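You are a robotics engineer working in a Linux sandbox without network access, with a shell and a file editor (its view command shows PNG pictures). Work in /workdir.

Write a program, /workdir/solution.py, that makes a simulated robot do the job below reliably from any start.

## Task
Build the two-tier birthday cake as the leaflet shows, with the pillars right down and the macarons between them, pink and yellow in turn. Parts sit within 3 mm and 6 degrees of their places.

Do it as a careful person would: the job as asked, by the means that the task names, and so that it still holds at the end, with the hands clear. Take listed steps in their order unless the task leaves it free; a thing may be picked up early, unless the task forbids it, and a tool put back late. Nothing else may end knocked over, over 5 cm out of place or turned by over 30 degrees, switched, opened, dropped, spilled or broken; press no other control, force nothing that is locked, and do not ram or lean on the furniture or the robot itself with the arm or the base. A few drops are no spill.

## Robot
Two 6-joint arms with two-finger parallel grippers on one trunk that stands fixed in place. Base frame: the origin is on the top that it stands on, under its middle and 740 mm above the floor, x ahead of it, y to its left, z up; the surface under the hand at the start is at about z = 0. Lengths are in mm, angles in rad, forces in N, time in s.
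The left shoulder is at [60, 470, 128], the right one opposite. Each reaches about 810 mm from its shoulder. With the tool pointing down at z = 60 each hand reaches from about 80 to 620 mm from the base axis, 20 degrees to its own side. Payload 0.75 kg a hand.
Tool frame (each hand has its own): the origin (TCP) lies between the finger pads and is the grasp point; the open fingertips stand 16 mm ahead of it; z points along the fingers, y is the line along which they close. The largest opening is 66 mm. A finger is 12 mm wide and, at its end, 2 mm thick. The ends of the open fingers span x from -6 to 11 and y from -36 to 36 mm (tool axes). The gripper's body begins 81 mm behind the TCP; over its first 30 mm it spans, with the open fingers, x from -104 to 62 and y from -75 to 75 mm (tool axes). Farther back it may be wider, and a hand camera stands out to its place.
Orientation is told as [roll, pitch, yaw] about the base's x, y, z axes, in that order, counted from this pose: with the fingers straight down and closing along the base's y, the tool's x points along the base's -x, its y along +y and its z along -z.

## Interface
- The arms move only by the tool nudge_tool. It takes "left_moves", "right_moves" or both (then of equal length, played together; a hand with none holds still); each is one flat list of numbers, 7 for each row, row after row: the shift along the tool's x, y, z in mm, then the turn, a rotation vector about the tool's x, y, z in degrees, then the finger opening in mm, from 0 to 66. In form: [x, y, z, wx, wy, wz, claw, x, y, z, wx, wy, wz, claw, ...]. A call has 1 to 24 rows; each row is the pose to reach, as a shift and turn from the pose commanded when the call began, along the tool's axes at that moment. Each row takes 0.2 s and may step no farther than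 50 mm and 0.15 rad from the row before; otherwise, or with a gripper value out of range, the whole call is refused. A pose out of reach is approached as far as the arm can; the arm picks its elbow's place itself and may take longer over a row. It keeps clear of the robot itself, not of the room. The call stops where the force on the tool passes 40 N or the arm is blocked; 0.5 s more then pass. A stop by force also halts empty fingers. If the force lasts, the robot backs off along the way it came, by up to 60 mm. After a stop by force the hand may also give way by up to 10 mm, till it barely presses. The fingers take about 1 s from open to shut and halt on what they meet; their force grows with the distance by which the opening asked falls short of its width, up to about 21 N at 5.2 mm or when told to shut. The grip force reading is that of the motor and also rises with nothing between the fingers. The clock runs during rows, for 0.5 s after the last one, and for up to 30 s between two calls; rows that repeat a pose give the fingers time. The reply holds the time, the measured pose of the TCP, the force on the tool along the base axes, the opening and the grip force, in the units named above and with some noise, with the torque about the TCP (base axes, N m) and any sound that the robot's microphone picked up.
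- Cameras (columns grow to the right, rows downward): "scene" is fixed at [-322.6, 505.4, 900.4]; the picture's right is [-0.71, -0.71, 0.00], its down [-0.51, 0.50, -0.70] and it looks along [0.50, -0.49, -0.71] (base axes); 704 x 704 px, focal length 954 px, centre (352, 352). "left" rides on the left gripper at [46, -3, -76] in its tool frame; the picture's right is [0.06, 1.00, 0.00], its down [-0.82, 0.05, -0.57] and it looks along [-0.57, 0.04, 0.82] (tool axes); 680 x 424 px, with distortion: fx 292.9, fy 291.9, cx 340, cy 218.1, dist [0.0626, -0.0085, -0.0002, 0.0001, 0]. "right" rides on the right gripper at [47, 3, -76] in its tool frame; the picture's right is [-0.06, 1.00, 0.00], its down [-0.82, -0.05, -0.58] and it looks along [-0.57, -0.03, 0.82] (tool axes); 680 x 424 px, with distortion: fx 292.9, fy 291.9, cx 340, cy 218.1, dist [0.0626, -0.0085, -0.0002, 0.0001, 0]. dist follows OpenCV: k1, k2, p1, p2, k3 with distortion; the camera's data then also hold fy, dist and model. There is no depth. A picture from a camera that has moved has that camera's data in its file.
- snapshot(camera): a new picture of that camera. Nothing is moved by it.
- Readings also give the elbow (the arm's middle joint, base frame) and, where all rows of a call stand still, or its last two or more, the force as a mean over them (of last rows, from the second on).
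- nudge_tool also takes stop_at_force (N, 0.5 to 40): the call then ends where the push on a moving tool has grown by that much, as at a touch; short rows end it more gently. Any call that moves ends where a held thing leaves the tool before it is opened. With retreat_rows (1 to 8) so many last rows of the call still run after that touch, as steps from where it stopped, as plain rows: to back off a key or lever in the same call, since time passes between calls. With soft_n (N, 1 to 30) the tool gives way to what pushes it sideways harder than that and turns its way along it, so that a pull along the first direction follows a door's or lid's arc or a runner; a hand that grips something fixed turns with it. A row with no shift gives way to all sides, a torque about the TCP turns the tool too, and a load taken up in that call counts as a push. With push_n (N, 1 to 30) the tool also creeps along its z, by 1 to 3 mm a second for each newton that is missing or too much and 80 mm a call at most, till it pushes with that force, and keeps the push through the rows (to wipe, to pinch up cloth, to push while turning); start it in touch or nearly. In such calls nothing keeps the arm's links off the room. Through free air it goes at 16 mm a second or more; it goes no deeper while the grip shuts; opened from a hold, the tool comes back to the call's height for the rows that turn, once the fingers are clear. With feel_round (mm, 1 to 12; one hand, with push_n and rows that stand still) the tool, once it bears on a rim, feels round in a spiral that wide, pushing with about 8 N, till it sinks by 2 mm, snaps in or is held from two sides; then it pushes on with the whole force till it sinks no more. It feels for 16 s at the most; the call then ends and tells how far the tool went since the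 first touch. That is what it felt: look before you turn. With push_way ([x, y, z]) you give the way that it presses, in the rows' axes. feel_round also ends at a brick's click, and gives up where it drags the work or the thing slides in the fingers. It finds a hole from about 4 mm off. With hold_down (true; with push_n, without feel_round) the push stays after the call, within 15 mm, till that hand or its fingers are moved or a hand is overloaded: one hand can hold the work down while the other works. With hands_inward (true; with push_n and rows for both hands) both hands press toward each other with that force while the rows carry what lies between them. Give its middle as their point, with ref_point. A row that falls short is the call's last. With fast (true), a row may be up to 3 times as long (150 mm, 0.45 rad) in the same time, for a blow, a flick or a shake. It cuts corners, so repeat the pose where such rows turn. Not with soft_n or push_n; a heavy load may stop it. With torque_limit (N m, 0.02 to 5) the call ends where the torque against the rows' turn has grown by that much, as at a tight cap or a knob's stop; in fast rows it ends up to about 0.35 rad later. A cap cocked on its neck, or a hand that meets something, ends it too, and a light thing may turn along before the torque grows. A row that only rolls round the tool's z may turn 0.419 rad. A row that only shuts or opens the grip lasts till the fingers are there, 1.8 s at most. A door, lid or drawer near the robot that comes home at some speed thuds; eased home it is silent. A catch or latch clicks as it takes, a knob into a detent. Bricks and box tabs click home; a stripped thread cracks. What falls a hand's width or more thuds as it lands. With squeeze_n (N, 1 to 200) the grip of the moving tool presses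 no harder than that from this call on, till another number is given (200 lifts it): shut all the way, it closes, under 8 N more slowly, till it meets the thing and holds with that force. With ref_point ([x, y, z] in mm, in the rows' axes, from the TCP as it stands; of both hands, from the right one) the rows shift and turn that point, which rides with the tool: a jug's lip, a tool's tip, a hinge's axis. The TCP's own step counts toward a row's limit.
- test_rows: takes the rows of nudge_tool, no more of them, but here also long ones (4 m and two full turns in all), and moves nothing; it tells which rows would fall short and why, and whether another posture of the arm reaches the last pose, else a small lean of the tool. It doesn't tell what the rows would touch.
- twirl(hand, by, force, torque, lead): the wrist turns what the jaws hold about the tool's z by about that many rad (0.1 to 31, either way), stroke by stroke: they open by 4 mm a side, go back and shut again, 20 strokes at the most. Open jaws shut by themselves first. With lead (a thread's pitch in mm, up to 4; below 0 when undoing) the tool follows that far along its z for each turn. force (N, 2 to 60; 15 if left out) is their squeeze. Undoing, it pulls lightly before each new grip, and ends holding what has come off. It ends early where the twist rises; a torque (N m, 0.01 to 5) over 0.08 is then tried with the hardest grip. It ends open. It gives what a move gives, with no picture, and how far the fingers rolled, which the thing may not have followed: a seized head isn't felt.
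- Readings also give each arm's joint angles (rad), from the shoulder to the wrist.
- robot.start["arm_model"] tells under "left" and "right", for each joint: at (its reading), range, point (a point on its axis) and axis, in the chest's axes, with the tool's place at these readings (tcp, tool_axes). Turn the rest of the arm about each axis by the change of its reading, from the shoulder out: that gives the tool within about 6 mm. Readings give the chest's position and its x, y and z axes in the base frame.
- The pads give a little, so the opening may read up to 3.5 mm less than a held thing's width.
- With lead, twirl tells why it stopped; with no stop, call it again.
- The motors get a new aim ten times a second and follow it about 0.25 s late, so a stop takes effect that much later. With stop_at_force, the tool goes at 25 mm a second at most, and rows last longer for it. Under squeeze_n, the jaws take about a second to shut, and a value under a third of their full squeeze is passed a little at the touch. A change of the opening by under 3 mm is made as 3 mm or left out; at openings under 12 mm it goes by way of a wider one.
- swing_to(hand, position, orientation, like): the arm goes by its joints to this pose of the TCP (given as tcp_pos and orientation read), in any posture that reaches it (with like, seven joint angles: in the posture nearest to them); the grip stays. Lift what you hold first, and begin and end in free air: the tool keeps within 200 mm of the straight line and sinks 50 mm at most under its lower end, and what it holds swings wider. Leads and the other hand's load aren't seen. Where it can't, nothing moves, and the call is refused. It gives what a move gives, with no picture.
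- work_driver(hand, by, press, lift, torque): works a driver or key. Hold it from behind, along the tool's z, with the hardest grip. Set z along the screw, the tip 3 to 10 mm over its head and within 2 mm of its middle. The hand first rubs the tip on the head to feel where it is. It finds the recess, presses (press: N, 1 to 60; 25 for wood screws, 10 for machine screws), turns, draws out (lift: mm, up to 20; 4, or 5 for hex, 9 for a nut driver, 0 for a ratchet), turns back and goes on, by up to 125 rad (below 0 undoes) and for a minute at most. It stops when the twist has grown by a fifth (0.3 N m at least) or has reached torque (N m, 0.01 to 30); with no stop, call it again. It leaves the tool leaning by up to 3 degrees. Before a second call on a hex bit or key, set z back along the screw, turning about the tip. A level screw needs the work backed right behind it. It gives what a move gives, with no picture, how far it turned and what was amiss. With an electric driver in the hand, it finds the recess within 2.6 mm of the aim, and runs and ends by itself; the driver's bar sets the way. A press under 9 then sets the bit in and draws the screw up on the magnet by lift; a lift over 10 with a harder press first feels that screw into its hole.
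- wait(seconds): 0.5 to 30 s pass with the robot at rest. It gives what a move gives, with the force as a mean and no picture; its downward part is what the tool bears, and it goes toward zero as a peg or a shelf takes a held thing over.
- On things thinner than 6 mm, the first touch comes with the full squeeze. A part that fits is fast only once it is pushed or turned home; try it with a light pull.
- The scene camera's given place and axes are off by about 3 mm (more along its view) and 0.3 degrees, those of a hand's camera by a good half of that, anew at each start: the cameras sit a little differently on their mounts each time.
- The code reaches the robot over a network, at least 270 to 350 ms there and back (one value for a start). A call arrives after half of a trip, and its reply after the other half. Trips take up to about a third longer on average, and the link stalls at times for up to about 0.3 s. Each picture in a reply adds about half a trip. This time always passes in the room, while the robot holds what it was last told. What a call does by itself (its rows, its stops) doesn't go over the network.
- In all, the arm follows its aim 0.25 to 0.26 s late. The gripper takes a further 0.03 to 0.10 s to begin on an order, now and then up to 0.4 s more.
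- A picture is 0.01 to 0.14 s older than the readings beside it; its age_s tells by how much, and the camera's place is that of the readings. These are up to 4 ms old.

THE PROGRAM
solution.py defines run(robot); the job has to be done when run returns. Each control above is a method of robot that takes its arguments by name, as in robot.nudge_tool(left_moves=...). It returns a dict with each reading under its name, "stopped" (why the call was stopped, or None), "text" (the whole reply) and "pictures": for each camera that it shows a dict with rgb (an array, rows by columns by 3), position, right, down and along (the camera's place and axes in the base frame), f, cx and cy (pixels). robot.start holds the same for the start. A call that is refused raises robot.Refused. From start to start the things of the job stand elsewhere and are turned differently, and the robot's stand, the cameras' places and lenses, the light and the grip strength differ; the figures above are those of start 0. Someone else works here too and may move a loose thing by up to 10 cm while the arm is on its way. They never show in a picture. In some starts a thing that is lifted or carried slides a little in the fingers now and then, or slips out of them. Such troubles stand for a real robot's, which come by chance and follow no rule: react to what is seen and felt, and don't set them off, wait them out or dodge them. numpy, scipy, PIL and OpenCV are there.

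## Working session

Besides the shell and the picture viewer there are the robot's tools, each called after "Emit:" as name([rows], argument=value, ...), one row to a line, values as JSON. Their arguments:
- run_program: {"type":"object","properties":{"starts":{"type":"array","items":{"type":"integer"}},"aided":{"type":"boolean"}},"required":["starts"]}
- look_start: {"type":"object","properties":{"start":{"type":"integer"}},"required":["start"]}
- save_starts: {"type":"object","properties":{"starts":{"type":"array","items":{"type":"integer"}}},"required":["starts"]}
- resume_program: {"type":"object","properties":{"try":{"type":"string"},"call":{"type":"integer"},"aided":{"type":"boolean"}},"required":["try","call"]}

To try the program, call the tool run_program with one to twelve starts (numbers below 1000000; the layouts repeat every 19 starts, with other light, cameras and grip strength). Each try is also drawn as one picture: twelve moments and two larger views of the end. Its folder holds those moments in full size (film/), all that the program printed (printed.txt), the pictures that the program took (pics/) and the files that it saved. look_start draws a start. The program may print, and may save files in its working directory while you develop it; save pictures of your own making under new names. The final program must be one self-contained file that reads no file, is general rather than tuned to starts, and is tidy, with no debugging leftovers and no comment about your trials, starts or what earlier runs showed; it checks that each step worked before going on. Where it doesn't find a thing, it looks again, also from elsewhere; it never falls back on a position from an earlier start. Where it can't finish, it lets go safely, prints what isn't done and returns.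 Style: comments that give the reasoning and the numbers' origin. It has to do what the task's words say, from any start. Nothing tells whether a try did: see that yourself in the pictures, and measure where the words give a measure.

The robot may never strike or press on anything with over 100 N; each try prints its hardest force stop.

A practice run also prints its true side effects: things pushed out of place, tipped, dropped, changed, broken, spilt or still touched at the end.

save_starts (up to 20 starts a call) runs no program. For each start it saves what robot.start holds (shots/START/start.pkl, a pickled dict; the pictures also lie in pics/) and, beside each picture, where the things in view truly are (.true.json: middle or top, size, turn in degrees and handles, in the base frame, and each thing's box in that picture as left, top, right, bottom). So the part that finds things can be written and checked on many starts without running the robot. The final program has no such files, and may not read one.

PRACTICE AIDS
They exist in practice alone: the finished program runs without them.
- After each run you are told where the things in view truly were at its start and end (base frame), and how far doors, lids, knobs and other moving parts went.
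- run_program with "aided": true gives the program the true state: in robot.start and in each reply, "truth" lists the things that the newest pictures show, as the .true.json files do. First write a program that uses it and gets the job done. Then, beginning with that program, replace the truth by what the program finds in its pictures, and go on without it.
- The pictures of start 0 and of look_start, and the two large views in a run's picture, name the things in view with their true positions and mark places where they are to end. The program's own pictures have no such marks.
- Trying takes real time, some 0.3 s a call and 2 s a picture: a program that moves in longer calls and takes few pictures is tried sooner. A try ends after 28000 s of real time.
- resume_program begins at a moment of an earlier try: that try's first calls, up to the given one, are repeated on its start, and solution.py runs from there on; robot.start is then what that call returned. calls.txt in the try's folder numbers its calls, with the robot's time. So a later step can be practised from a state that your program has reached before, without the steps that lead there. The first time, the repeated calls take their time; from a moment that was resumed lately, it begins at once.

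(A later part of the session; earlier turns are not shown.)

```bash
cd /workdir && sed -n 860,1300p solution.py
```

```text
CAKE = Shape("large cake",
             [("blue", turned([(11, 94.8), (64, 95.0), (68.2, 93.3), (CAKE_TOP, 89.0)], 72))]
             + [("sponge", ring(7.5, CAKE_TOP, 24, hole)) for hole in PILLAR_HOLES],
             [drum(96, 0, CAKE_TOP), drum(118, 0, 12)], spin=90)
RISER = Shape("riser", [], [drum(39, 0, RISER_TOP)])

# Of the parts: each is the same again after a turn of `spin` degrees about its z. It goes `spike`
# deep into its seat, and is `width` thick where it is gripped.
TIER = Shape("top tier",
             [("white", turned([(0, PLATE_RADIUS), (RIM_TOP, PLATE_RADIUS)], 48)),
              ("white", turned([(RIM_TOP, 46.6), (42, 46.6), (TIER_TOP, 42.6)], 36)),
              ("floor", ring(PLATE_RADIUS - RIM, RIM_TOP, 48))]
             + [("sponge", ring(4.6, TIER_TOP, 16, hole)) for hole in (*CANDLE_HOLES, STAR_HOLE)]
             + [("gold", turned([(4.2, 5), (5.7, 3)], 16, hole)) for hole in PILLAR_HOLES],
             [drum(46.6, 0, TIER_TOP), drum(PLATE_RADIUS, -8, RIM_TOP)],
             spin=90, spike=8.0, width=RIM_TOP, long=TIER_TOP)
TIER.marks = TIER.pieces[1:2] + TIER.pieces[3:]       # the plate's floor is as grey as the work top
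SHELLS = [(MACARON_HEIGHT / 2 + side * height, radius) for side in (-1, 1) for height, radius in ((5.2, 17.8), (8.8, 15.6), (10.5, 11))]
MACARONS = {colour: Shape(colour + " macaron", [(colour, turned(SHELLS, 24))],
                          [drum(18, 0, MACARON_HEIGHT)], spin=15, spike=0.0, width=35.6, long=MACARON_HEIGHT)
            for colour in ("pink", "yellow")}

# A rod's frame is at its tip, z along it; it may be gripped at the heights `holds`. Lying down, its
# axis is at the heights `lying` at both ends.
PILLAR = Shape("pillar",
               [("white", turned([(58, 7.9), (107, 7.9), (110, 5.3)], 20)),
                ("white", turned([(0, 3.4), (6, 6.15), (58, 6.15)], 20))],
               [drum(8, 58, 110), drum(6.1, 0, 58)],
               spin=15, spike=58.0, width=16.0, long=110.0, holds=(78.0, 92.0), lying=(8.0, 8.0))
CANDLE = Shape("candle",
               [("red", turned([(32, 4.6), (70.3, 4.6), (75.3, 1.2)], 16)), ("white", turned([(22, 7.1), (32, 7.1)], 16)),
                ("white", turned([(-0.6, 1), (5, 2.9), (22, 2.9)], 12))],
               [drum(4.5, 31, 81), drum(7, 22, 32), drum(2.8, 0, 22)],
               spin=15, spike=22.0, width=9.0, long=81.0, holds=(45.0, 56.0, 67.0), lying=(8.8, 3.9))
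STAR = Shape("star",
             [("gold", turned([(0, 1), (5, 2.8), (22, 2.8)], 12)), ("gold", turned([(22, 7), (33, 7)], 16)),
              ("gold", turned([(33, 3.4), (85, 3.4)], 12))] + star_points(),
             [slab(20, 4, 96, 106), slab(13, 4, 78, 116), drum(3.4, 33, 85), drum(7, 22, 33), drum(2.8, 0, 22)],
             spin=180, spike=22.0, width=7.0, long=116.0, holds=(46.0, 55.0, 64.0, 98.0), lying=(8.0, 3.8))
RODS = (PILLAR, CANDLE, STAR)

# The rods stand 4 mm above the work top, in the `slots` along their block.
PILLAR_BLOCK = Shape("pillar block", [("wood", cuboid(90, 25, 0, 36))], [slab(90, 25, 0, 36)],
                     spin=180, rod=PILLAR, slots=(-67.5, -22.5, 22.5, 67.5))
CANDLE_BLOCK = Shape("candle block", [("wood", cuboid(100, 25, 0, 26))], [slab(100, 25, 0, 26)],
                     spin=180, rod=CANDLE, slots=(-80.0, -40.0, 40.0, 80.0))
BLOCKS = (CANDLE_BLOCK, PILLAR_BLOCK)
ROD_FOOT = 4.0

# The leaflet's frame is at the middle of its lower edge, x into it. It faces the robot and leans back.
LEAFLET_FACE = pose((0, 0, 0), turn([0, np.radians(25), 0]))
LEAFLET = Shape("leaflet", [("white", apply(LEAFLET_FACE, cuboid(0.5, 210, 0, 297)))],
                [slab(50, 210, -50, 297, seat=LEAFLET_FACE @ pose([50, 0, 0]))],
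                marks=[("white", cuboid(12, 210, 0, 8) + [12, 0, 0])], whereabouts=([520, 0, 0], 300, 75), spin=360)

# What is fixed: the robot's feet, its trunk, which leans back from its foot, and the kitchen's left
# wall, which may stand as near as just behind the left foot, where a folded arm's elbow would go.
FIXTURES = Shape("fixtures", [], [slab(0, 0, 0, 85, 105, pose([60, side * 470, 0])) for side in (-1, 1)]
                 + [drum(55, 0, 50), slab(0, 0, 0, 800, 24, pose((0, 0, 0), turn([0, -0.2, 0]))),
                    slab(900, 100, 0, 1000, seat=pose([0, 700, 0]))])

# A finger's sections: z, from and to in x, and from and to in y counted from half the opening.
FINGER = np.array([[16.6, -1.15, 8.55, -0.3, 1.7], [-19.4, -15.9, 15.8, 4.0, 17.2]])
FINGER_ROOT = np.array([[-19.4, -15.9, 15.8, 4.0, 17.2], [-40, -24.5, 24.5, 6.5, 29], [-68, -24.5, 28, 8, 30]])
FINGER_ROOM = np.array([[16.6, -2, 9, 0, 2], [0, -8.5, 15, 0, 9.5], [-20, -16, 25, 1, 17.5], [-40, -24, 34, 3, 27],
                        [-80, -22, 26, 5, 28]])
PAD = np.array([3.6, 0.0, 9.0])      # the middle of the fingers' solid ends, where they hold best

# The rest of a hand as balls (x, y, z, radius): its rail, its two cameras and its body.
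HAND_BALLS = np.array([(x, y, -90, 18) for x in (-7, 10) for y in np.linspace(-60, 60, 8)]
                      + [(50, 0, -84, 15), (-80, -12, -116, 36), (-80, 12, -116, 36), (-45, 0, -140, 26)]
                      + [(0, 0, z, 36) for z in (-130, -165, -200)], float)


def finger_corners(sections, opening, side):
    return np.array([(x, side * (opening / 2 + y), section[0])
                     for section in sections for x in section[1:3] for y in section[3:5]])


def finger_balls():
    """Balls of 1 mm on the skin of one shut finger, closer together near its end."""
    balls = []
    for z in (16, 12, 8, 4, 0, -5, -10, -16, -23, -31, -40, -50, -62, -75):
        low_x, high_x, low_y, high_y = (np.interp(-z, -FINGER_ROOM[:, 0], column) for column in FINGER_ROOM.T[1:])
        apart = 4.5 if z > -12 else 8.0
        xs = np.linspace(low_x + 1, high_x - 1, int((high_x - low_x) / apart) + 2)
        ys = np.linspace(low_y + 1, high_y - 1, int((high_y - low_y) / apart) + 2)
        balls += [(x, y, z, 1.0) for x in xs for y in ys if x in (xs[0], xs[-1]) or y in (ys[0], ys[-1])]
    return np.array(balls)


FINGER_BALLS = finger_balls()


def hand_balls(opening):
    finger = FINGER_BALLS + [0, opening / 2, 0, 0]
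    return np.vstack([finger, finger * [1, -1, 1, 1], HAND_BALLS])


def arm_bodies(arm, own):
    """The corners of convex bodies that make up the arm, or in its own pictures just the fingers."""
    tool, points, _ = arm.truly(arm.angles)
    bodies = [apply(tool, finger_corners(sections, arm.gap, side))
              for sections in (FINGER, FINGER_ROOT) for side in (-1, 1)]
    if not own:
        cube = cuboid(1, 1, -1, 1)
        bodies += [apply(tool, ball[:3] + cube * ball[3]) for ball in HAND_BALLS]
        bodies += [np.vstack([points[j] + 35 * cube, points[k] + 35 * cube]) for j, k in ((1, 2), (2, 4))]
    return bodies


def thing_balls(shape):
    """A carried thing as balls, in its own frame."""
    balls = []
    for seat, (half_x, half_y, rounding, half_height) in shape.solids:
        radius = min(rounding + half_y, 10)
        heights = np.linspace(-1, 1, int(half_height / radius) + 2) * max(half_height - radius, 0)
        spots = ring(rounding - radius, 0, 24) if rounding > radius else np.outer([-1, 0, 1], [max(half_x - radius, 0), 0, 0])
        balls += [(*apply(seat, spot + UP * height), radius) for spot in np.unique(spots, axis=0) for height in heights]
    return np.array(balls)


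def moved(frame, balls):
    return np.c_[apply(frame, balls[:, :3]), balls[:, 3]]


def apart(one, other):
    """The clearance between two sets of balls."""
    return (cdist(one[:, :3], other[:, :3]) - one[:, 3:] - other[:, 3]).min()


def arm_balls(arm, angles, opening, load=None):
    """The whole arm as balls in the base frame; `load` is balls that ride with the tool."""
    tool, points, _ = arm.calibrated(angles)
    links = np.vstack([np.linspace(points[1], points[2], 8)[4:], np.linspace(points[2], points[4], 8)[1:]])
    hand = hand_balls(opening) if load is None else np.vstack([hand_balls(opening), load])
    return np.vstack([moved(tool, hand), np.c_[links, np.full(len(links), 36.0)]])


class Room:
    """The work top, these things and some loose balls, to measure clearance against."""

    def __init__(self, things, balls=None):
        solids = [(thing.drawn() @ seat, sizes) for thing in things for seat, sizes in thing.shape.solids]
        self.backs = np.linalg.inv([frame for frame, _ in solids])
        self.sizes = np.array([sizes for _, sizes in solids])
        self.owners = [thing for thing in things for _ in thing.shape.solids]
        self.balls = balls

    def distances(self, points, solids=slice(None)):
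        """From each of these solids to each point; below zero the point is in it."""
        backs = self.backs[solids]
        local = np.abs(points @ backs[:, :3, :3].transpose(0, 2, 1) + backs[:, None, :3, 3])
        half_x, half_y, rounding, half_height = self.sizes[solids].T[..., None]
        across = outside(local[..., 0] - half_x, local[..., 1] - half_y) - rounding
        return outside(across, local[..., 2] - half_height)

    def gaps(self, balls):
        """For each ball, the free way to the nearest thing, or to the work top."""
        gaps = np.minimum(self.distances(balls[:, :3]).min(axis=0), balls[:, 2])
        if self.balls is not None:
            gaps = np.minimum(gaps, (cdist(balls[:, :3], self.balls[:, :3]) - self.balls[:, 3]).min(axis=1))
        return gaps - balls[:, 3]

    def gap(self, balls):
        return self.gaps(balls).min()

    def in_sight(self, eye, points, owner=None):
        """Which points an eye sees, by walking along each line of sight as far as is surely free."""
        lengths = np.linalg.norm(eye - points, axis=1)
        ways, seen = np.full(len(points), 0.5), np.ones(len(points), bool)
        # A thing's outline grazes its own solids. Only the first of them hides it, when entered by 2 mm.
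        slack = np.array([99.0 * (thing is owner) for thing in self.owners])[:, None]
        slack[slack.argmax()] = min(slack.max(), 2.0)
        for _ in range(22):
            free = (self.distances(points + (eye - points) * np.minimum(ways / lengths, 1)[:, None]) + slack).min(axis=0)
            seen &= free > -0.8
            ways += np.maximum(free, 2.5)
        return seen


def outside(a, b):
    """The signed distance from the quarter plane where both are below zero."""
    return np.hypot(np.maximum(a, 0), np.maximum(b, 0)) + np.minimum(np.maximum(a, b), 0)


# ------------------------------------------------------------------------------------------------
# Getting about and looking, among the things that are known
# ------------------------------------------------------------------------------------------------

TRAVEL_GAP = 22.0         # fast moves cut corners by up to a centimetre
SIGHT_PIXEL = (340, 125)  # a spot of a hand's picture that the open fingers leave a wide field around


class Trouble(Exception):
    """A step did not work out; the message says how."""


def aimed(arm, target, distance, yaw, lean, pixel=SIGHT_PIXEL):
    """The tool's pose from which its camera has the target at this distance and pixel."""
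    axes = tool_axes(yaw, lean)
    ray = unit([(pixel[0] - 340) / 292, (pixel[1] - 218) / 292, 1])
    return pose(target - axes @ apply(arm.camera, ray * distance), axes)


def backed(tool, way):
    return tool @ pose([0, 0, -way])


def lifts(arm, angles):
    """A posture, and ever higher ones: straight up from it, or raised by the shoulder."""
    higher = [posture for rise in (60, 140, 260) for posture in (
        arm.solve(shifted(arm.truly(angles)[0], UP * rise), angles), angles - np.eye(6)[1] * rise / 450)]
    return [angles] + [posture for posture in higher if arm.at_ease(posture, 0.0)]


def coarse(balls):
    """Fewer and larger balls that still hold a hand's fingers."""
    fine = balls[:, 3] < 2
    return np.vstack([balls[fine][::7] + [0, 0, 0, 5], balls[~fine]])


def behind(eye, targets, balls):
    """Which targets are hidden by balls, these being taken a little larger to close the gaps between them."""
    ways = targets - eye
    parts = np.clip((balls[:, :3] - eye) @ ways.T / np.sum(ways ** 2, axis=1), 0, 1)
    return (np.linalg.norm(eye + parts[..., None] * ways - balls[:, None, :3], axis=2) < balls[:, 3:] + 2.5).any(axis=0)


class Scene(Body):
    """The arms among the things."""

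    def __init__(self, robot):
        super().__init__(robot)
        self.things = [Thing(FIXTURES, np.eye(4))]

    def room(self, without=(), balls=None):
        """What stands about; what a hand holds counts as part of that arm."""
        return Room([thing for thing in self.things if thing not in without and thing.holder not in self.arms], balls)

    def balls(self, arm, angles=None):
        load = moved(arm.held.local, thing_balls(arm.held.shape)) if arm.held else None
        return arm_balls(arm, arm.angles if angles is None else angles, max(arm.gap, arm.opening), load)

    def gap(self, arm, angles, room):
        """An arm's clearance in a posture; 8 mm from itself are as good as the full gap from the room."""
        return min(room.gap(self.balls(arm, angles)), arm.own_gap(angles) + TRAVEL_GAP - 8)

    def rest_posture(self, arm):
        """High on the arm's own side, out of the other's way."""
        side = np.sign(arm.shoulder[1])
        return arm.posture(pose([265, side * 385, 290], tool_axes(-side * 0.4, 0.15)))

    def way_out(self, arm, angles, room):
        """Postures along up to three straight lines that lead from a tight spot into the open.

        They go up or back along the fingers, and sideways only where that gains nothing.
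        """
        way, gap = [angles], self.gap(arm, angles, room)
        least = min(gap, 6) - 1.5
        aside = [(unit(heading(k * np.pi / 4) + UP * slope), 0.6) for slope in (0.6, 0) for k in range(8)]
        for _ in range(3):
            tool, found = arm.truly(way[-1])[0], (0.3, (way, gap))
            for direction, worth in [(UP, 1), (unit(UP - tool[:3, 2]), 1), (-tool[:3, 2], 1)] + aside:
                longer, free = way, gap
                for distance in range(12, 140, 12):
                    if least < free < TRAVEL_GAP + 3 and found[0] < (TRAVEL_GAP + 3 - gap) * worth - distance / 150:
                        goal = shifted(tool, direction * distance)
                        longer = longer + [arm.solve(goal, longer[-1])]
                        at_ease = span(arm.truly(longer[-1])[0], goal) < 1 and arm.at_ease(longer[-1], 0.0)
                        free = self.gap(arm, longer[-1], room) if at_ease else least
                        gain = min(free, TRAVEL_GAP + 3) - gap
                        found = best([found, (gain * worth - distance / 150, (longer, free))])
            if found[1][0] is way:
                break
            way, gap = found[1]
        return way

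    def route(self, arm, goal, room):
        """Legs that lead to the goal clear of the room: slowly out, across, and slowly in.

        The way across is straight in the joints, or rises at its ends.
        """
        leaving, arriving = self.way_out(arm, arm.angles, room), self.way_out(arm, goal, room)[::-1]
        start, end = leaving[-1], arriving[0]
        gaps = [self.gap(arm, angles, room) for angles in (start, end)]
        ups, downs = lifts(arm, start), lifts(arm, end)
        pairs = sorted(itertools.product(range(len(ups)), range(len(downs))), key=sum)
        for detour, (first, last) in itertools.product(([], [self.rest_posture(arm)]), pairs):
            way = [start, ups[first], *detour, downs[last], end]
            postures = arm.paced(way, 16.0)
            # Near both ends the way cannot be freer than the ends themselves are.
            steps = np.arange(len(postures))
            needs = np.minimum(TRAVEL_GAP - 2.5, np.minimum(0.7 * gaps[0] + steps, 0.7 * gaps[1] + steps[::-1]) - 1)
            if all(self.gap(arm, postures[k], room) >= needs[k] for k in np.argsort(steps % 4, kind="stable")):
                return [leg for leg in ((leaving, 15.0), (way, 40.0), (arriving, 12.0)) if len(leg[0]) > 1]
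        return None

    def travel(self, arm, goal, priority=True):
        """Takes an arm to a pose or a posture. With priority it sends the other to rest if that is in the way."""
        arm.bias = np.zeros(6)
        if goal.ndim == 2:
            tool, seed = goal, arm.posture(goal)
            goal = arm.solve(tool, self.rest_posture(arm) if seed is None else seed)
            if span(arm.truly(goal)[0], tool) > 3 or not arm.at_ease(goal, 0.0):
                raise Trouble(f"the {arm.side} arm does not reach there")
        other, there = self.other(arm), self.balls(arm, goal)
        for _ in range(2):
            room = self.room(balls=coarse(self.balls(other)))
            legs = self.route(arm, goal, room) if room.gap(there) > min(self.room().gap(there) - 1, 12) else None
            if legs is not None or not priority:
                break
            self.rest(other, priority=False)
        if legs is None or arm.keeps_level:
            raise Trouble(f"the {arm.side} arm has no free way")
        if not self.follow(arm, legs):
            raise Trouble(f"the {arm.side} arm was held up on its way")

    def try_travel(self, arm, goal, priority=True):
        try:
            self.travel(arm, goal, priority)
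        except Trouble as trouble:
            return False
        return True

    def rest(self, arm, priority=True):
        if np.abs(arm.angles - self.rest_posture(arm)).max() > 0.1 and not arm.keeps_level:
            self.travel(arm, self.rest_posture(arm), priority)

    def post(self, arm, targets, liking, distances, busy=()):
        """Takes an arm to where it sees most of the targets, as well liked by `liking(line of sight)` as can be.

        `busy` is the postures that the other arm will take meanwhile; the first is the one for the
        pictures. Returns whether there was such a place.
        """
        targets, other = np.atleast_2d(targets), self.other(arm)
        taken = [arm_balls(other, angles, max(other.gap, other.opening)) for angles in (*busy, other.angles)]
        room, middle, choices = self.room(balls=coarse(np.vstack(taken)) if busy else None), targets.mean(axis=0), []
        for distance, yaw, lean in itertools.product(distances, np.radians(range(-180, 180, 15)), np.arange(7) * 0.2):
            tool = aimed(arm, middle, distance, yaw, lean)
            angles, eye = arm.posture(tool), apply(tool, arm.camera[:3, 3])
            seen = 0 if angles is None else np.mean(room.in_sight(eye, targets) & ~behind(eye, targets, taken[0]))
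            if seen > 0.3:
                effort = 0.15 * np.abs(angles - arm.angles).max() + 0.004 * distance + 0.2 * abs(angles[3])
                choices.append((effort - 3 * min(seen, 0.8) - liking(unit(middle - eye)), angles))
        posts = (angles for _, angles in sorted(choices, key=lambda choice: choice[0])
                 if self.gap(arm, angles, room) > TRAVEL_GAP + 6)
        return any(self.try_travel(arm, angles, not busy) for angles in itertools.islice(posts, 0, 12, 3))

    def match(self, views, things, reaches, also=()):
        """Fits things to views, leaving out what is hidden, and the holes that have a rod in them."""
        for thing in things:
            rods = [other.local[:2, 3] for other in self.things if other.holder is thing and other.local[2, 3] < 30]
            thing.pieces = [(kind, corners) for kind, corners in thing.shape.pieces
                            if kind != "sponge" or all(length(corners.mean(axis=0)[:2] - rod) > 6 for rod in rods)]
        return fit(views, things, reaches, also, Room(list(dict.fromkeys(self.things + things))))

    def measure(self, views, things, reaches=(12, 7, 4, 2)):
        """Fits things to views from where the arms are. These keep what the views tell about them."""
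        tally = self.match(views, things, reaches)
        for view in views:
            view.arm.bias = view.error.value.copy()
        return tally


# ------------------------------------------------------------------------------------------------
# Choosing how to hold a part. A grip is the tool's pose in the part's frame.
# ------------------------------------------------------------------------------------------------

HOVER = 14.0          # a part stays this far over its seat's rim while its pose is measured
STAND_OFF = 45.0      # the fingers come in, and go out, along their own line for this way
LOOK_OFF = 100.0      # from this far back they pass over anything that may have been put there
PLAY = 10.0           # how much wider than a part the fingers open next to other things
TIPS = np.array([PAD[0], 0, FINGER[0, 0]])     # the point between the fingers' ends
PLATE_DEPTH = 23.0    # how far the fingers go over the edge of the tier's plate; the cake begins at 25.4 mm
OFF_THE_PLATE = PLATE_DEPTH + 7
LOOSE_ON_PLATE = 18.0                          # an opening that leaves the 15.5 mm rim free
MOST_DROOP = np.radians(12.5)                  # to make up for more, the hand would have to reach into the macarons
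ENOUGH_GAP = 10.0     # more clearance than this earns a grip nothing more


def pinch(point, axes):
    return pose(point - axes @ PAD, axes)


def rod_grips(shape):
    """Where the fingers meet nothing but the stretch of the rod that they hold."""
    room = Room([Thing(shape, pose(1000 * UP))])
    grips = [pinch(UP * height, tool_axes(np.radians(spin), np.radians(lean)))
             for height in shape.holds for spin in ((0, 90, 81, 99, 72, 108) if shape is STAR else (0,))
             for lean in (-90, -75, -60, -45, 0, 15, 30, 45, 58, 67, 75, 82, 90, 105)]
    return [grip for grip in grips if room.gap(moved(shifted(grip, 1000 * UP), hand_balls(shape.width + 4))) > 1.2]


def lowest_finger(tool):
    return min(apply(tool, finger_corners(FINGER_ROOM[:1], 20, side))[:, 2].min() for side in (-1, 1))


def macaron_grips():
    """The fingers' ends at the lower shell, 5 mm up, so that they stay off the cake."""
    grips = [pinch(UP * 12, tool_axes(0, np.radians(lean))) for lean in (-20, 0, 15, 30, 42)]
    return [backed(grip, (5 - lowest_finger(grip)) / -grip[2, 2]) for grip in grips]


def plate_grips():
    """From the side, between two sockets: one finger under the plate, the other on its rim.

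    The tier is soft. Pinching the upright rim would bear its weight on a lever of a few mm and crush
    it; this way the lever is the depth of the grip, and the fingers press with about 6.5 N.
    """
    grips = []
    for way, roll in itertools.product(np.radians((0, -15, 15)), (1, -1)):
        ahead = heading(way)
        axes = np.transpose([roll * np.cross(UP, ahead), roll * UP, ahead])
        grips.append(pose(UP * RIM_TOP / 2 - ahead * (PLATE_RADIUS - PLATE_DEPTH) - axes @ TIPS, axes))
    return grips


def lifting(level):
    """The tool's poses that take the plate off its ring, for the level pose that would hold it there.

    Only wide open is the hand high enough to come in nearly level with its rail off the work top. As the fingers
    close, the lower one tips the plate about the far side of the ring, by 12 degrees, and the upper one comes down
    beside the cake. They pinch it while they point nearly along it, and come level as they rise.
    """
    ahead, down, tools = level[:3, 2], -np.sign(level[2, 1]), []
    underside = apply(level, TIPS) - UP * RIM_TOP / 2
    # The lower fingertip's rise and advance, the fingers' dip and their opening.
    for rise, advance, dip, opening in ((-4.5, 0, 4, WIDE_OPEN), (19, 2, 8, 13), (26, 2, 4, 13), (39, 2, 0, 12)):
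        axes = turn(np.cross(UP, ahead) * np.radians(dip)) @ level[:3, :3]
        tools.append(pose(underside + UP * rise + ahead * advance - axes @ (TIPS + [0, down * opening / 2, 0]), axes))
    return tools


def high_way(start, goal, droop):
    """The tool's poses over a start and a goal between which the tier is carried.

    It leans back a little, so that it would rather slide into the fingers than out of them. If it
    droops more than the hand can make up for, its far edge needs more height.
    """
```

```bash
cd /workdir && sed -n 1300,1740p solution.py
```

```text
    """
    pitch = min(droop, MOST_DROOP) + np.radians(4)
    height = max(start[2, 3], goal[2, 3]) + 25 + 2 * PLATE_RADIUS * max(droop - pitch, 0)
    return [pose([*tool[:2, 3], height], turn(unit(np.cross(tool[:3, 2], UP)) * (pitch - np.arcsin(tool[2, 2]))) @ tool[:3, :3])
            for tool in (start, goal)]


def grips_of(shape):
    return rod_grips(shape) if shape in RODS else plate_grips() if shape is TIER else macaron_grips()


def spun(shape, frame):
    """The frames in which the part is the same as in this one."""
    return [frame @ pose(axes=about_z(spin)) for spin in np.radians(range(0, 360, shape.spin))]


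def nearest(frames, frame):
    return max(frames, key=lambda other: np.trace(other[:3, :3].T @ frame[:3, :3]))


def is_lying(frame):
    return frame[2, 2] < 0.5


def firmness(shape, grip):
    """A part is steered best when it is held low, and seen by the hand's camera at a small lean."""
    lean = np.arctan2(-grip[2, 0], -grip[2, 2])
    if shape in RODS:
        return -1.5 * abs(lean - 0.5) - 0.02 * (apply(grip, PAD)[2] - shape.spike)
    return -2 * abs(lean - 0.1)


def ease(arm, room, stations):
    """How well an arm fits at (tool pose, opening) stations: their least clearance, less its strain.

    It counts as a strain too if the hand's camera cannot see what is between the fingers at the first of them.
    """
    postures = []
    for tool, _ in stations:
        postures.append(arm.posture(tool))
        if postures[-1] is None or np.abs(postures[-1] - postures[-2:][0]).max() > 1.0:
            return -np.inf
    gap = ENOUGH_GAP
    for angles, (_, opening) in zip(postures, stations):
        gap = min(gap, room.gap(arm_balls(arm, angles, opening)))
        if gap < 1.0:
            return -np.inf
    # Small moves come out coarse near the straight wrist, and with the wrist rolled far round.
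    strain = 6 * max(0.0, 0.7 - min(angles[4] for angles in postures)) + 0.5 * abs(postures[0][3]) + 0.2 * abs(postures[0][5])
    strain += 0.35 * max(0.0, 8 - min(arm.own_gap(angles) for angles in postures))
    tool, opening = stations[0]
    between_fingers = apply(tool, PAD + np.outer(np.linspace(-0.4, 0.4, 5), [0, opening, 0]))
    strain += 6 * np.mean(~room.in_sight(apply(tool, arm.camera[:3, 3]), between_fingers))
    # What has gone wrong from one side is rather tried from another, some 20 degrees off at least.
    return gap - strain - 4 * sum(any(span(tool, spot) < 100 for tool, _ in stations) for spot in arm.shunned)


def taking(thing, grip):
    """The tool's pose for a grip, drawn back where the fingers would go into what the part lies on."""
    tool, level = thing.frame() @ grip, CAKE_TOP * (getattr(thing.holder, "shape", None) is CAKE)
    return backed(tool, max(0.0, level + 0.5 - lowest_finger(tool)) / max(-tool[2, 2], 0.3))


def raised(tool):
    """Fingers that are meant to come near to what a part lies on are judged higher up."""
    return shifted(tool, 7 * UP)


def best_pick(arm, room, thing, grip):
    """The ease and the tool's pose of the best way round to take a part with this grip."""
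    shape, choices = thing.shape, []
    for frame in spun(shape, np.eye(4)):
        tool, wide = taking(thing, frame @ grip), shape.width + PLAY
        stations = [(backed(tool, way), wide) for way in np.linspace(0, LOOK_OFF, 5)[1:]]
        if is_lying(thing.frame()):
            if abs(tool[2, 1]) < 0.34 and tool[2, 2] < -0.6:
                choices.append((ease(arm, room, [(raised(tool), wide)] + stations) + 4 * tool[2, 2] ** 2 - 8 * abs(tool[2, 1]) - 4, tool))
        else:
            stations = [(tool if shape.spike else raised(tool), wide), (shifted(tool, UP * (shape.spike + 20)), shape.width)] + stations
            choices.append((ease(arm, room, stations), tool))
    return best(choices)


def best_setting(arm, room, shape, seat, grip):
    """The ease and the part's pose of the best way round to set it down with this grip."""
    choices = []
    for frame in spun(shape, seat):
        tool, rise, wide = frame @ grip, shape.spike + HOVER, shape.width + PLAY
        stations = [(tool if shape.spike else raised(tool), wide), (shifted(tool, UP * rise), shape.width + 2),
                    (backed(tool, STAND_OFF), wide), (backed(tool, STAND_OFF / 2), wide),
                    (shifted(tool, UP * (rise + 7) / 2), shape.width + 2)]
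        choices.append((ease(arm, room, stations), frame))
    return best(choices)


def best_carrying(arm, room, frame, seat):
    """The ease and the grip with which an arm best takes the tier from this pose to its seat."""
    choices = []
    for grip in plate_grips():
        for start in spun(TIER, frame):
            lift, end = lifting(start @ grip), nearest(spun(TIER, seat), start) @ grip
            high, over = high_way(lift[-1], shifted(end, UP * (TIER.spike + HOVER)), MOST_DROOP / 2)
            carrying = [lift[1], lift[-1], *(between(high, over, k / 4) for k in range(5)), end, backed(end, OFF_THE_PLATE)]
            stations = [(backed(lift[0], way), WIDE_OPEN) for way in (LOOK_OFF, 0)] + [(tool, RIM_TOP + PLAY) for tool in carrying]
            score = ease(arm, room, stations) - 4 * abs(grip[1, 2])
            choices.append((score, inverse(frame) @ start @ grip))
    return best(choices)


# ------------------------------------------------------------------------------------------------
# Finding things. The pictures are cast onto levels above the work top: a thing shows where its
# colour, from all sides, fills its footprint and not the surroundings. Its outline then confirms it.
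# ------------------------------------------------------------------------------------------------

CELL = 3.0
CELLS = np.stack(np.meshgrid(np.arange(-90, 780, CELL), np.arange(-660, 661, CELL), [0.0], indexing="ij"), -1)[:, :, 0]
SURROUND = 12.0


def chart(views, kind, height):
    """How much each cell of a level looks like a kind of thing, on average over the views that show it."""
    total, count = 0, 0
    for view in views:
        pixels = view.project(CELLS + UP * height)
        seen = view.shows(pixels)
        total, count = total + seen * likeness(kind, view.sample(pixels)), count + seen
    return (total / np.maximum(count, 1.5)).astype(np.float32)


def stencil(bodies):
    """Weights around the origin: together one on the bodies' footprint, and minus one around it."""
    middle = int((max(np.abs(corners[:, :2]).max() for corners in bodies) + 2 * SURROUND) / CELL)
    inside = np.zeros((2 * middle + 1,) * 2, np.uint8)
    for corners in bodies:
        cv2.fillConvexPoly(inside, cv2.convexHull(np.int32((corners[:, 1::-1] / CELL + middle) * 16)), 1, shift=4)
    away = cv2.distanceTransform(1 - inside, cv2.DIST_L2, 3) * CELL
    around = (away > CELL) & (away <= CELL + SURROUND)
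    return np.float32(inside / inside.sum() - around / around.sum())


def candidates(views, pieces, place, radius, sweep):
    """The poses in which these pieces show best, the best first: around a place, and turned within `sweep` degrees."""
    groups = {}
    for kind, corners in pieces:
        groups.setdefault(kind, []).append(corners)
    charts = {kind: chart(views, kind, np.vstack(bodies)[:, 2].mean()) for kind, bodies in groups.items()}
    yaws = np.radians(np.arange(-sweep / 2, sweep / 2, 7.5))
    scores = np.array([sum(cv2.filter2D(charts[kind], -1, stencil([corners @ about_z(yaw).T for corners in bodies]),
                                        borderType=cv2.BORDER_REPLICATE) for kind, bodies in groups.items()) for yaw in yaws])
    score, poses = scores.max(axis=0) / len(groups), []
    score[np.linalg.norm((CELLS - place)[..., :2], axis=2) > radius] = 0
    top = score.max()
    while len(poses) < 6 and score.max() > max(0.05, 0.4 * top):
        cell = np.unravel_index(score.argmax(), score.shape)
        poses.append(pose(CELLS[cell], about_z(yaws[scores[:, cell[0], cell[1]].argmax()])))
        score[np.linalg.norm(CELLS - CELLS[cell], axis=2) < 20] = 0
    return poses


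# A hand's outlooks on its own side: x, y, yaw (degrees) and lean. They are above anything that may
# stand on the work top, and each spot of it lies in at least three of the ten pictures.
OUTLOOKS = ((100, 250, 0, 0.0), (300, 220, -15, 0.05), (330, 150, -165, 0.05), (250, 230, -90, 0.1), (260, 460, -90, 0.1))
OUTLOOK_HEIGHT = 315.0
# Of a thing's outline some 80 % is found where it truly is, and under a third where it is not.
BORNE_OUT, SURELY = 0.42, 0.72
NOWHERE = pose([5000, 0, 0])


def on_top(thing, shift, spin=0.0):
    """Doubts where a thing stands, but mostly not how high or how upright."""
    lean = 0.02 * shift * (thing.may_lean and thing.holder is None)
    return thing.doubt([shift, shift, 39 * lean, lean, lean, spin])


def resting(shape):
    """The pose in which a loose thing rests on a level, over the origin."""
    if shape in RODS:
        tip, end = shape.lying
        return pose([-shape.long / 2, 0, tip], turn([0, np.pi / 2 + (tip - end) / shape.long, 0]) @ about_z(np.pi / 2))
    return pose(UP * RISER_TOP * (shape is TIER))


class Finder(Scene):
    """Keeps the stock of things. Those that are known to be somewhere are in `things` too."""

    def __init__(self, robot):
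        super().__init__(robot)
        self.cake, self.tier, self.riser = (Thing(shape, NOWHERE) for shape in (CAKE, TIER, RISER))
        self.stock = [self.cake, Thing(LEAFLET, NOWHERE), self.tier]
        for shape in BLOCKS:
            block = Thing(shape, NOWHERE)
            self.stock += [block] + [Thing(shape.rod, NOWHERE @ pose([slot, 0, ROD_FOOT]), block) for slot in shape.slots]
        self.stock += [Thing(shape, NOWHERE) for shape in (STAR, *MACARONS.values(), *MACARONS.values())]
        self.surveys = 0

    def riders(self, base):
        return [thing for thing in self.stock if thing.holder is base]

    def survey(self):
        """Pictures of the whole work top; each survey takes them from somewhat other places."""
        views = []
        shift, twist = 30 * heading(2.4 * self.surveys) * min(self.surveys, 1), 15 * np.sin(2.0 * self.surveys)
        self.surveys += 1
        for arm in self.arms:
            side = np.sign(arm.shoulder[1])
            for x, y, yaw, lean in OUTLOOKS:
                axes = tool_axes(side * np.radians(yaw + twist), lean)
                if self.try_travel(arm, pose(shift + [x, side * y, OUTLOOK_HEIGHT], axes)):
                    views.append(self.look(arm))
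            self.rest(arm)
        return views

    def test(self, views, thing, shift, reaches):
        """Fits a thing and what rides on it, whatever earlier tests did to the views. Returns how well they agree."""
        group = [thing] + [rider for rider in self.riders(thing) if rider in self.things or thing not in self.things]
        for view in views:
            view.error.value[:] = 0
        on_top(thing, shift, 0.01 * shift * (thing.shape.spin > 15 or is_lying(thing.frame())))
        tally = self.match(views, group, reaches)
        # What is known and hidden is taken to be still there.
        scores = [agreement(tally, member, BORNE_OUT * (member in self.things)) for member in group]
        return (scores[0] + np.mean(scores)) / 2

    def sightings(self, views, thing):
        """Where a thing may be: on the work top, or a small part on the large cake. Poses and holders."""
        shape, rest = thing.shape, resting(thing.shape)
        # The parts on a thing mark it too: they tell how it is turned when its holes are filled.
        marks = shape.marks + [(part.pieces[0][0], apply(part.local, part.pieces[0][1]))
                               for part in self.riders(thing) if part.shape is not TIER]
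        places = [(None, rest, shape.whereabouts)]
        if shape in RODS or shape in MACARONS.values():
            places.append((self.cake, shifted(rest, UP * CAKE_TOP), (self.cake.place, 96, 360)))
        for base, rest, (place, radius, sweep) in places:
            others = [other for other in self.things if other is not base and thing not in other.holders]
            pieces = [(kind, apply(rest, corners)) for kind, corners in marks]
            sweep = sweep if is_lying(rest) else min(sweep, shape.spin)
            for frame in candidates([view.without(others) for view in views], pieces, place, radius, sweep):
                yield frame @ rest, base

    def take_stock(self, views):
        """Checks that each thing is where it was, and seeks it if that is in doubt."""
        for thing in self.stock:
            if thing.holder is not None and thing.holder not in self.things:
                continue        # it is in a hand, or will be found with its holder
            found, before = NONE, thing.frame()
            if thing in self.things or thing.holder:
                # A part in its seat is far more likely there than anywhere else, and was measured better from near.
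                score = self.test(views, thing, 3, (8, 4, 2)) + 0.25 * (thing.holder is not None)
                found = (score, (before if thing.holder else thing.frame(), thing.holder))
            self.things = [other for other in self.things if other is not thing]
            squash = thing.error.value[6]
            for frame, base in self.sightings(views, thing) if found[0] < SURELY else ():
                thing.put(frame, base)
                score = self.test(views, thing, 8, (16, 8, 4, 2))
                # Of the turns that look alike, it keeps the one nearest to what it had.
                found = best([found, (score, (nearest(spun(thing.shape, thing.frame()), before), base))])
                if found[0] >= SURELY:
                    break
            if found[0] > BORNE_OUT:
                thing.put(*found[1], squash)
                self.things.append(thing)
            else:
                thing.put(NOWHERE)
        if self.tier in self.things and self.tier.holder is None:
            self.riser.put(shifted(self.tier.frame(), -UP * RISER_TOP))
            self.things = list(dict.fromkeys(self.things + [self.riser]))

    def learn_fingers(self, view):
        """The fingers' ends are in each picture; they tell how the camera sits against them."""
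        arm, view = view.arm, view.without([])
        view.blocked[:] = 0
        ends = Shape("fingers", [("black", finger_corners(FINGER, view.gap, side)) for side in (-1, 1)], [])
        fingers = Thing(ends, arm.tool, arm).doubt([0.3, 0.05, 0.3, 0, 0, 0], arm.tool[:3, :3])
        fit([view], [fingers], (10, 6, 3, 2), [arm.calibration])

    def balance(self, arm, views):
        """Most of what a survey sees in front of the robot is the grey work top."""
        cells = CELLS[50:190:4, 90:350:4]
        colours = [view.sample(view.project(cells), np.float32(view.raw))[view.shows(view.project(cells))] for view in views]
        arm.gain = 128 / np.median(np.vstack(colours), axis=0)
        for view in views:
            view.balance(arm.gain)

    def circle(self, target, slants, distances):
        """Views of a point by both arms, at these (swing, tilt) from each shoulder's way to it and from above."""
        views = []
        for arm, (swing, tilt) in itertools.product(self.arms, slants):
            self.rest(self.other(arm))
            wanted = heading(bearing(target - arm.shoulder) + swing) * np.sin(tilt) - UP * np.cos(tilt)
            if self.post(arm, target, lambda sight: 12 * sight @ wanted, distances):
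                views.append(self.look(arm))
        return views

    def get_bearings(self):
        """Finds the things, and with them how far the arms truly are from their readings.

        At first the pictures are off by centimetres, and only the large blue cake cannot be mistaken.
        """
        views = self.survey()
        for arm in self.arms:
            own = [view for view in views if view.arm is arm]
            if not own:
                raise Trouble(f"the {arm.side} hand cannot look around")
            arm.calibration = Unknown(USUAL_CALIBRATION, CALIBRATION_SPREAD)
            self.balance(arm, own)
            self.learn_fingers(own[0])
        calibrations = [arm.calibration for arm in self.arms]
        beliefs = [calibration.cov for calibration in calibrations]
        glaze = Shape("glaze", CAKE.pieces[:1], [])
        blue = [on_top(Thing(glaze, frame), 20) for frame in candidates(views, glaze.pieces, *glaze.whereabouts[:2], 7)[:1]]
        if not blue or agreement(fit(views, blue, (36, 24, 14, 8, 5, 3), calibrations), *blue) < BORNE_OUT:
            raise Trouble("the large cake is not to be seen")
        self.take_stock(views)
        if self.cake not in self.things:
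            raise Trouble("the large cake is not to be seen")
        slants = (0, 0.8), (-1.2, 0.6), (1.2, 0.6), (0, 0.3), (0.6, 0.5), (-0.6, 1.0)
        views += self.circle(self.cake.place + UP * (CAKE_TOP + 5), slants, (230, 280))
        for calibration, cov in zip(calibrations, beliefs):
            calibration.cov = cov
        things = [thing for thing in self.things if thing.pieces and thing.shape is not LEAFLET]
        for thing in things:
            on_top(thing, *((0.5,) if thing.holder else (10, 0.1 * (thing.shape.spin > 15))))
        self.match(views, things, (16, 10, 6, 4, 2), calibrations)
        self.take_stock(views)
# ------------------------------------------------------------------------------------------------
# Handling
# ------------------------------------------------------------------------------------------------

# How far a part may sit from where it was gripped (mm and rad, in the tool's axes), and from where it
# was seen to have slipped to. The pads centre it in y.
AS_GRIPPED = np.array([0.6, 0.5, 0.6, 0.01, 0.01, 0.01])
AS_SLIPPED = np.array([2.5, 0.6, 2.5, 0.02, 0.06, 0.02])
WIDE_VIEW = (290, 340, 400)      # from this far a camera has all of a cake in its picture
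NEAR_VIEW = (150, 190, 240, 300)
# N of squeeze. Cake and macarons dent from 7 N on, and the fingers yield only to 2 N more than their limit.
FULL_SQUEEZE, MACARON_SQUEEZE, LIFTING_SQUEEZE, CARRYING_SQUEEZE = 200.0, 4.0, 5.2, 6.2
LEAST_GAP = 0.35        # of a held part's width; pads and soft parts give, and the opening is read at the tips
CARRIED_SQUASH = 0.19   # the tier is this much lower while it hangs in the fingers, and springs back
# Guesses at how a part has slipped: its slide down and away from the camera (mm), its swing (rad), and the odds of that.
SLIPS = ((0, 0, 0, 0.85), (10, 0, 0, 0.85), (0, -8, 0, 0.7), (0, 8, 0, 0.7),
         *((slide, 0, swing, 0.7) for slide in (0, 10) for swing in (-0.3, 0.3)))
# A drooping plate pries the fingers apart: they read LEVEL_GAP if it is level, and its rim is 20 mm deep in them.
LEVEL_GAP, DROOP_PER_MM = 10.3, 1 / 20


def in_hand(arm, local, spread):
    """Expects the held part at this pose in the tool's frame, but for a slide on the pads and a turn about them."""
    thing = arm.held
    thing.put(arm.tool @ local, arm, thing.error.value[6])
    thing.doubt(spread + np.eye(6)[3] * 0.05 * (thing.shape is TIER), arm.tool[:3, :3], apply(inverse(local), PAD))
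    # It sinks most easily along itself, and the star can roll about its stick.
    thing.error.cov[2, 2] += 1.0
    thing.error.cov[5, 5] += 0.04 ** 2 * (thing.shape is STAR)
    return thing


def droop_in(arm):
    return DROOP_PER_MM * max(arm.read_gap - LEVEL_GAP, 0) * arm.keeps_level


def mismatch(thing, frame, seat):
    """How far a part's pose is from its seat: its middle sideways and upward in mm, and its turn in degrees."""
    offset, middle = inverse(seat) @ frame, UP * thing.shape.long / 2
    shift = apply(offset, middle) - middle
    twist = wrap(np.degrees(bearing(offset[:3, 0])), thing.shape.spin) if thing.shape.spin > 15 else 0
    return length(shift[:2]), shift[2], np.hypot(np.degrees(np.arccos(min(offset[2, 2], 1))), twist)


def seat_on(base, seat):
    """A seat's pose in the base frame; it sinks with its base's squash."""
    return shifted(base.frame() @ seat, -UP * base.error.value[6] * (TIER_TOP - 8))


class Handler(Finder):
    """Takes parts and sets them down, looking at each step."""

    lift = None       # the tool's poses with which the tier was last lifted
    droop = 0.0       # how far it hung down when that was last felt

    def choose_pick(self, things, seat, least=-np.inf, gone=()):
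        """The part, the arm and the tool's pose that serve best to fill a seat, if their score is over `least`."""
        shape = things[0].shape
        grips = sorted(grips_of(shape), key=lambda grip: -firmness(shape, grip))
        room, rooms = self.room([*things, *gone]), {thing: self.room([thing, *gone]) for thing in things}
        found = (least, None)
        near, far = sorted(self.arms, key=lambda arm: length(arm.shoulder - things[0].place))
        for (arm, detour), grip in itertools.product(((near, 0), (far, 2)), grips):
            merit = firmness(shape, grip) - detour
            if found[0] < ENOUGH_GAP - 1.5 + merit:
                setting = best_setting(arm, room, shape, seat, grip)[0]
                for thing in things if setting + merit > found[0] else ():
                    picking, tool = best_pick(arm, rooms[thing], thing, grip)
                    found = best([found, (min(setting, picking) + merit, (thing, arm, tool))])
        return found if found[1] else NONE

    def watch(self, arm, tools, targets, distances):
        """Posts the other hand's camera where it sees the targets from across this hand's own view.

        This hand will go through these poses meanwhile; the first is the one to be seen best.
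        Returns the arms whose cameras see the work.
        """
        helper, targets = self.other(arm), np.atleast_2d(targets)
        busy = [arm.solve(tool, arm.angles) for tool in tools]
        own = heading(bearing(targets.mean(axis=0) - apply(tools[0], arm.camera[:3, 3])))
        helper.opening = WIDE_OPEN
        if self.post(helper, targets, lambda sight: 2 * abs(np.cross(sight, own)[2]) - 2 * abs(sight[2] + 0.6), distances, busy):
            return [arm, helper]
        return [arm]

    # Taking and letting go

    def close_in(self, arm, thing, grip, ways, eyes):
        """Brings the open fingers around a part, with a look at it from each of these ways back."""
        # A rod's distance hardly shows from the side; that of its block and the other rods in it does.
        base = thing.holder if getattr(thing.holder, "shape", None) in BLOCKS else thing
        for way in ways:
            self.move(arm, backed(taking(thing, grip), way))
            doubt = 3.0 if way == ways[0] else 1.5
            group = [on_top(base, doubt, 0.01 * doubt * (base.shape.spin > 15 or is_lying(base.frame())))]
            group += [on_top(rod, 0.4) for rod in self.riders(base)]
            views = [self.look(eye, arm) for eye in eyes]
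            # Far from the cake an arm may be 1.5 mm higher or lower than is thought; that must not pass for distance.
            views[0].error.cov[:3, :3] += np.outer(arm.tool[2, :3], arm.tool[2, :3]) * 1.5 ** 2
            if best_agreement(self.measure(views, group), thing) < BORNE_OUT:
                self.move(arm, backed(arm.tool, max(STAND_OFF - way, 1)))
                raise Trouble(f"the {thing.shape.name} is not where it was")
        tool = taking(thing, grip)
        self.move(arm, tool, step=8.0)
        miss = self.settle(arm, tool, PAD, sideways=1.2, upright=1.5, tries=6)
        if length(miss) > 3.5:
            self.move(arm, backed(tool, STAND_OFF))
            raise Trouble(f"the fingers do not get around the {thing.shape.name}")

    def holds(self, arm, shape):
        return LEAST_GAP * shape.width < arm.read_gap < shape.width + 4

    def shut_on(self, arm, thing, squeeze):
        opening = arm.opening
        self.grip(arm, 0, squeeze_n=squeeze)
        if not self.holds(arm, thing.shape):
            self.grip(arm, WIDE_OPEN if thing.shape is TIER else opening)
```

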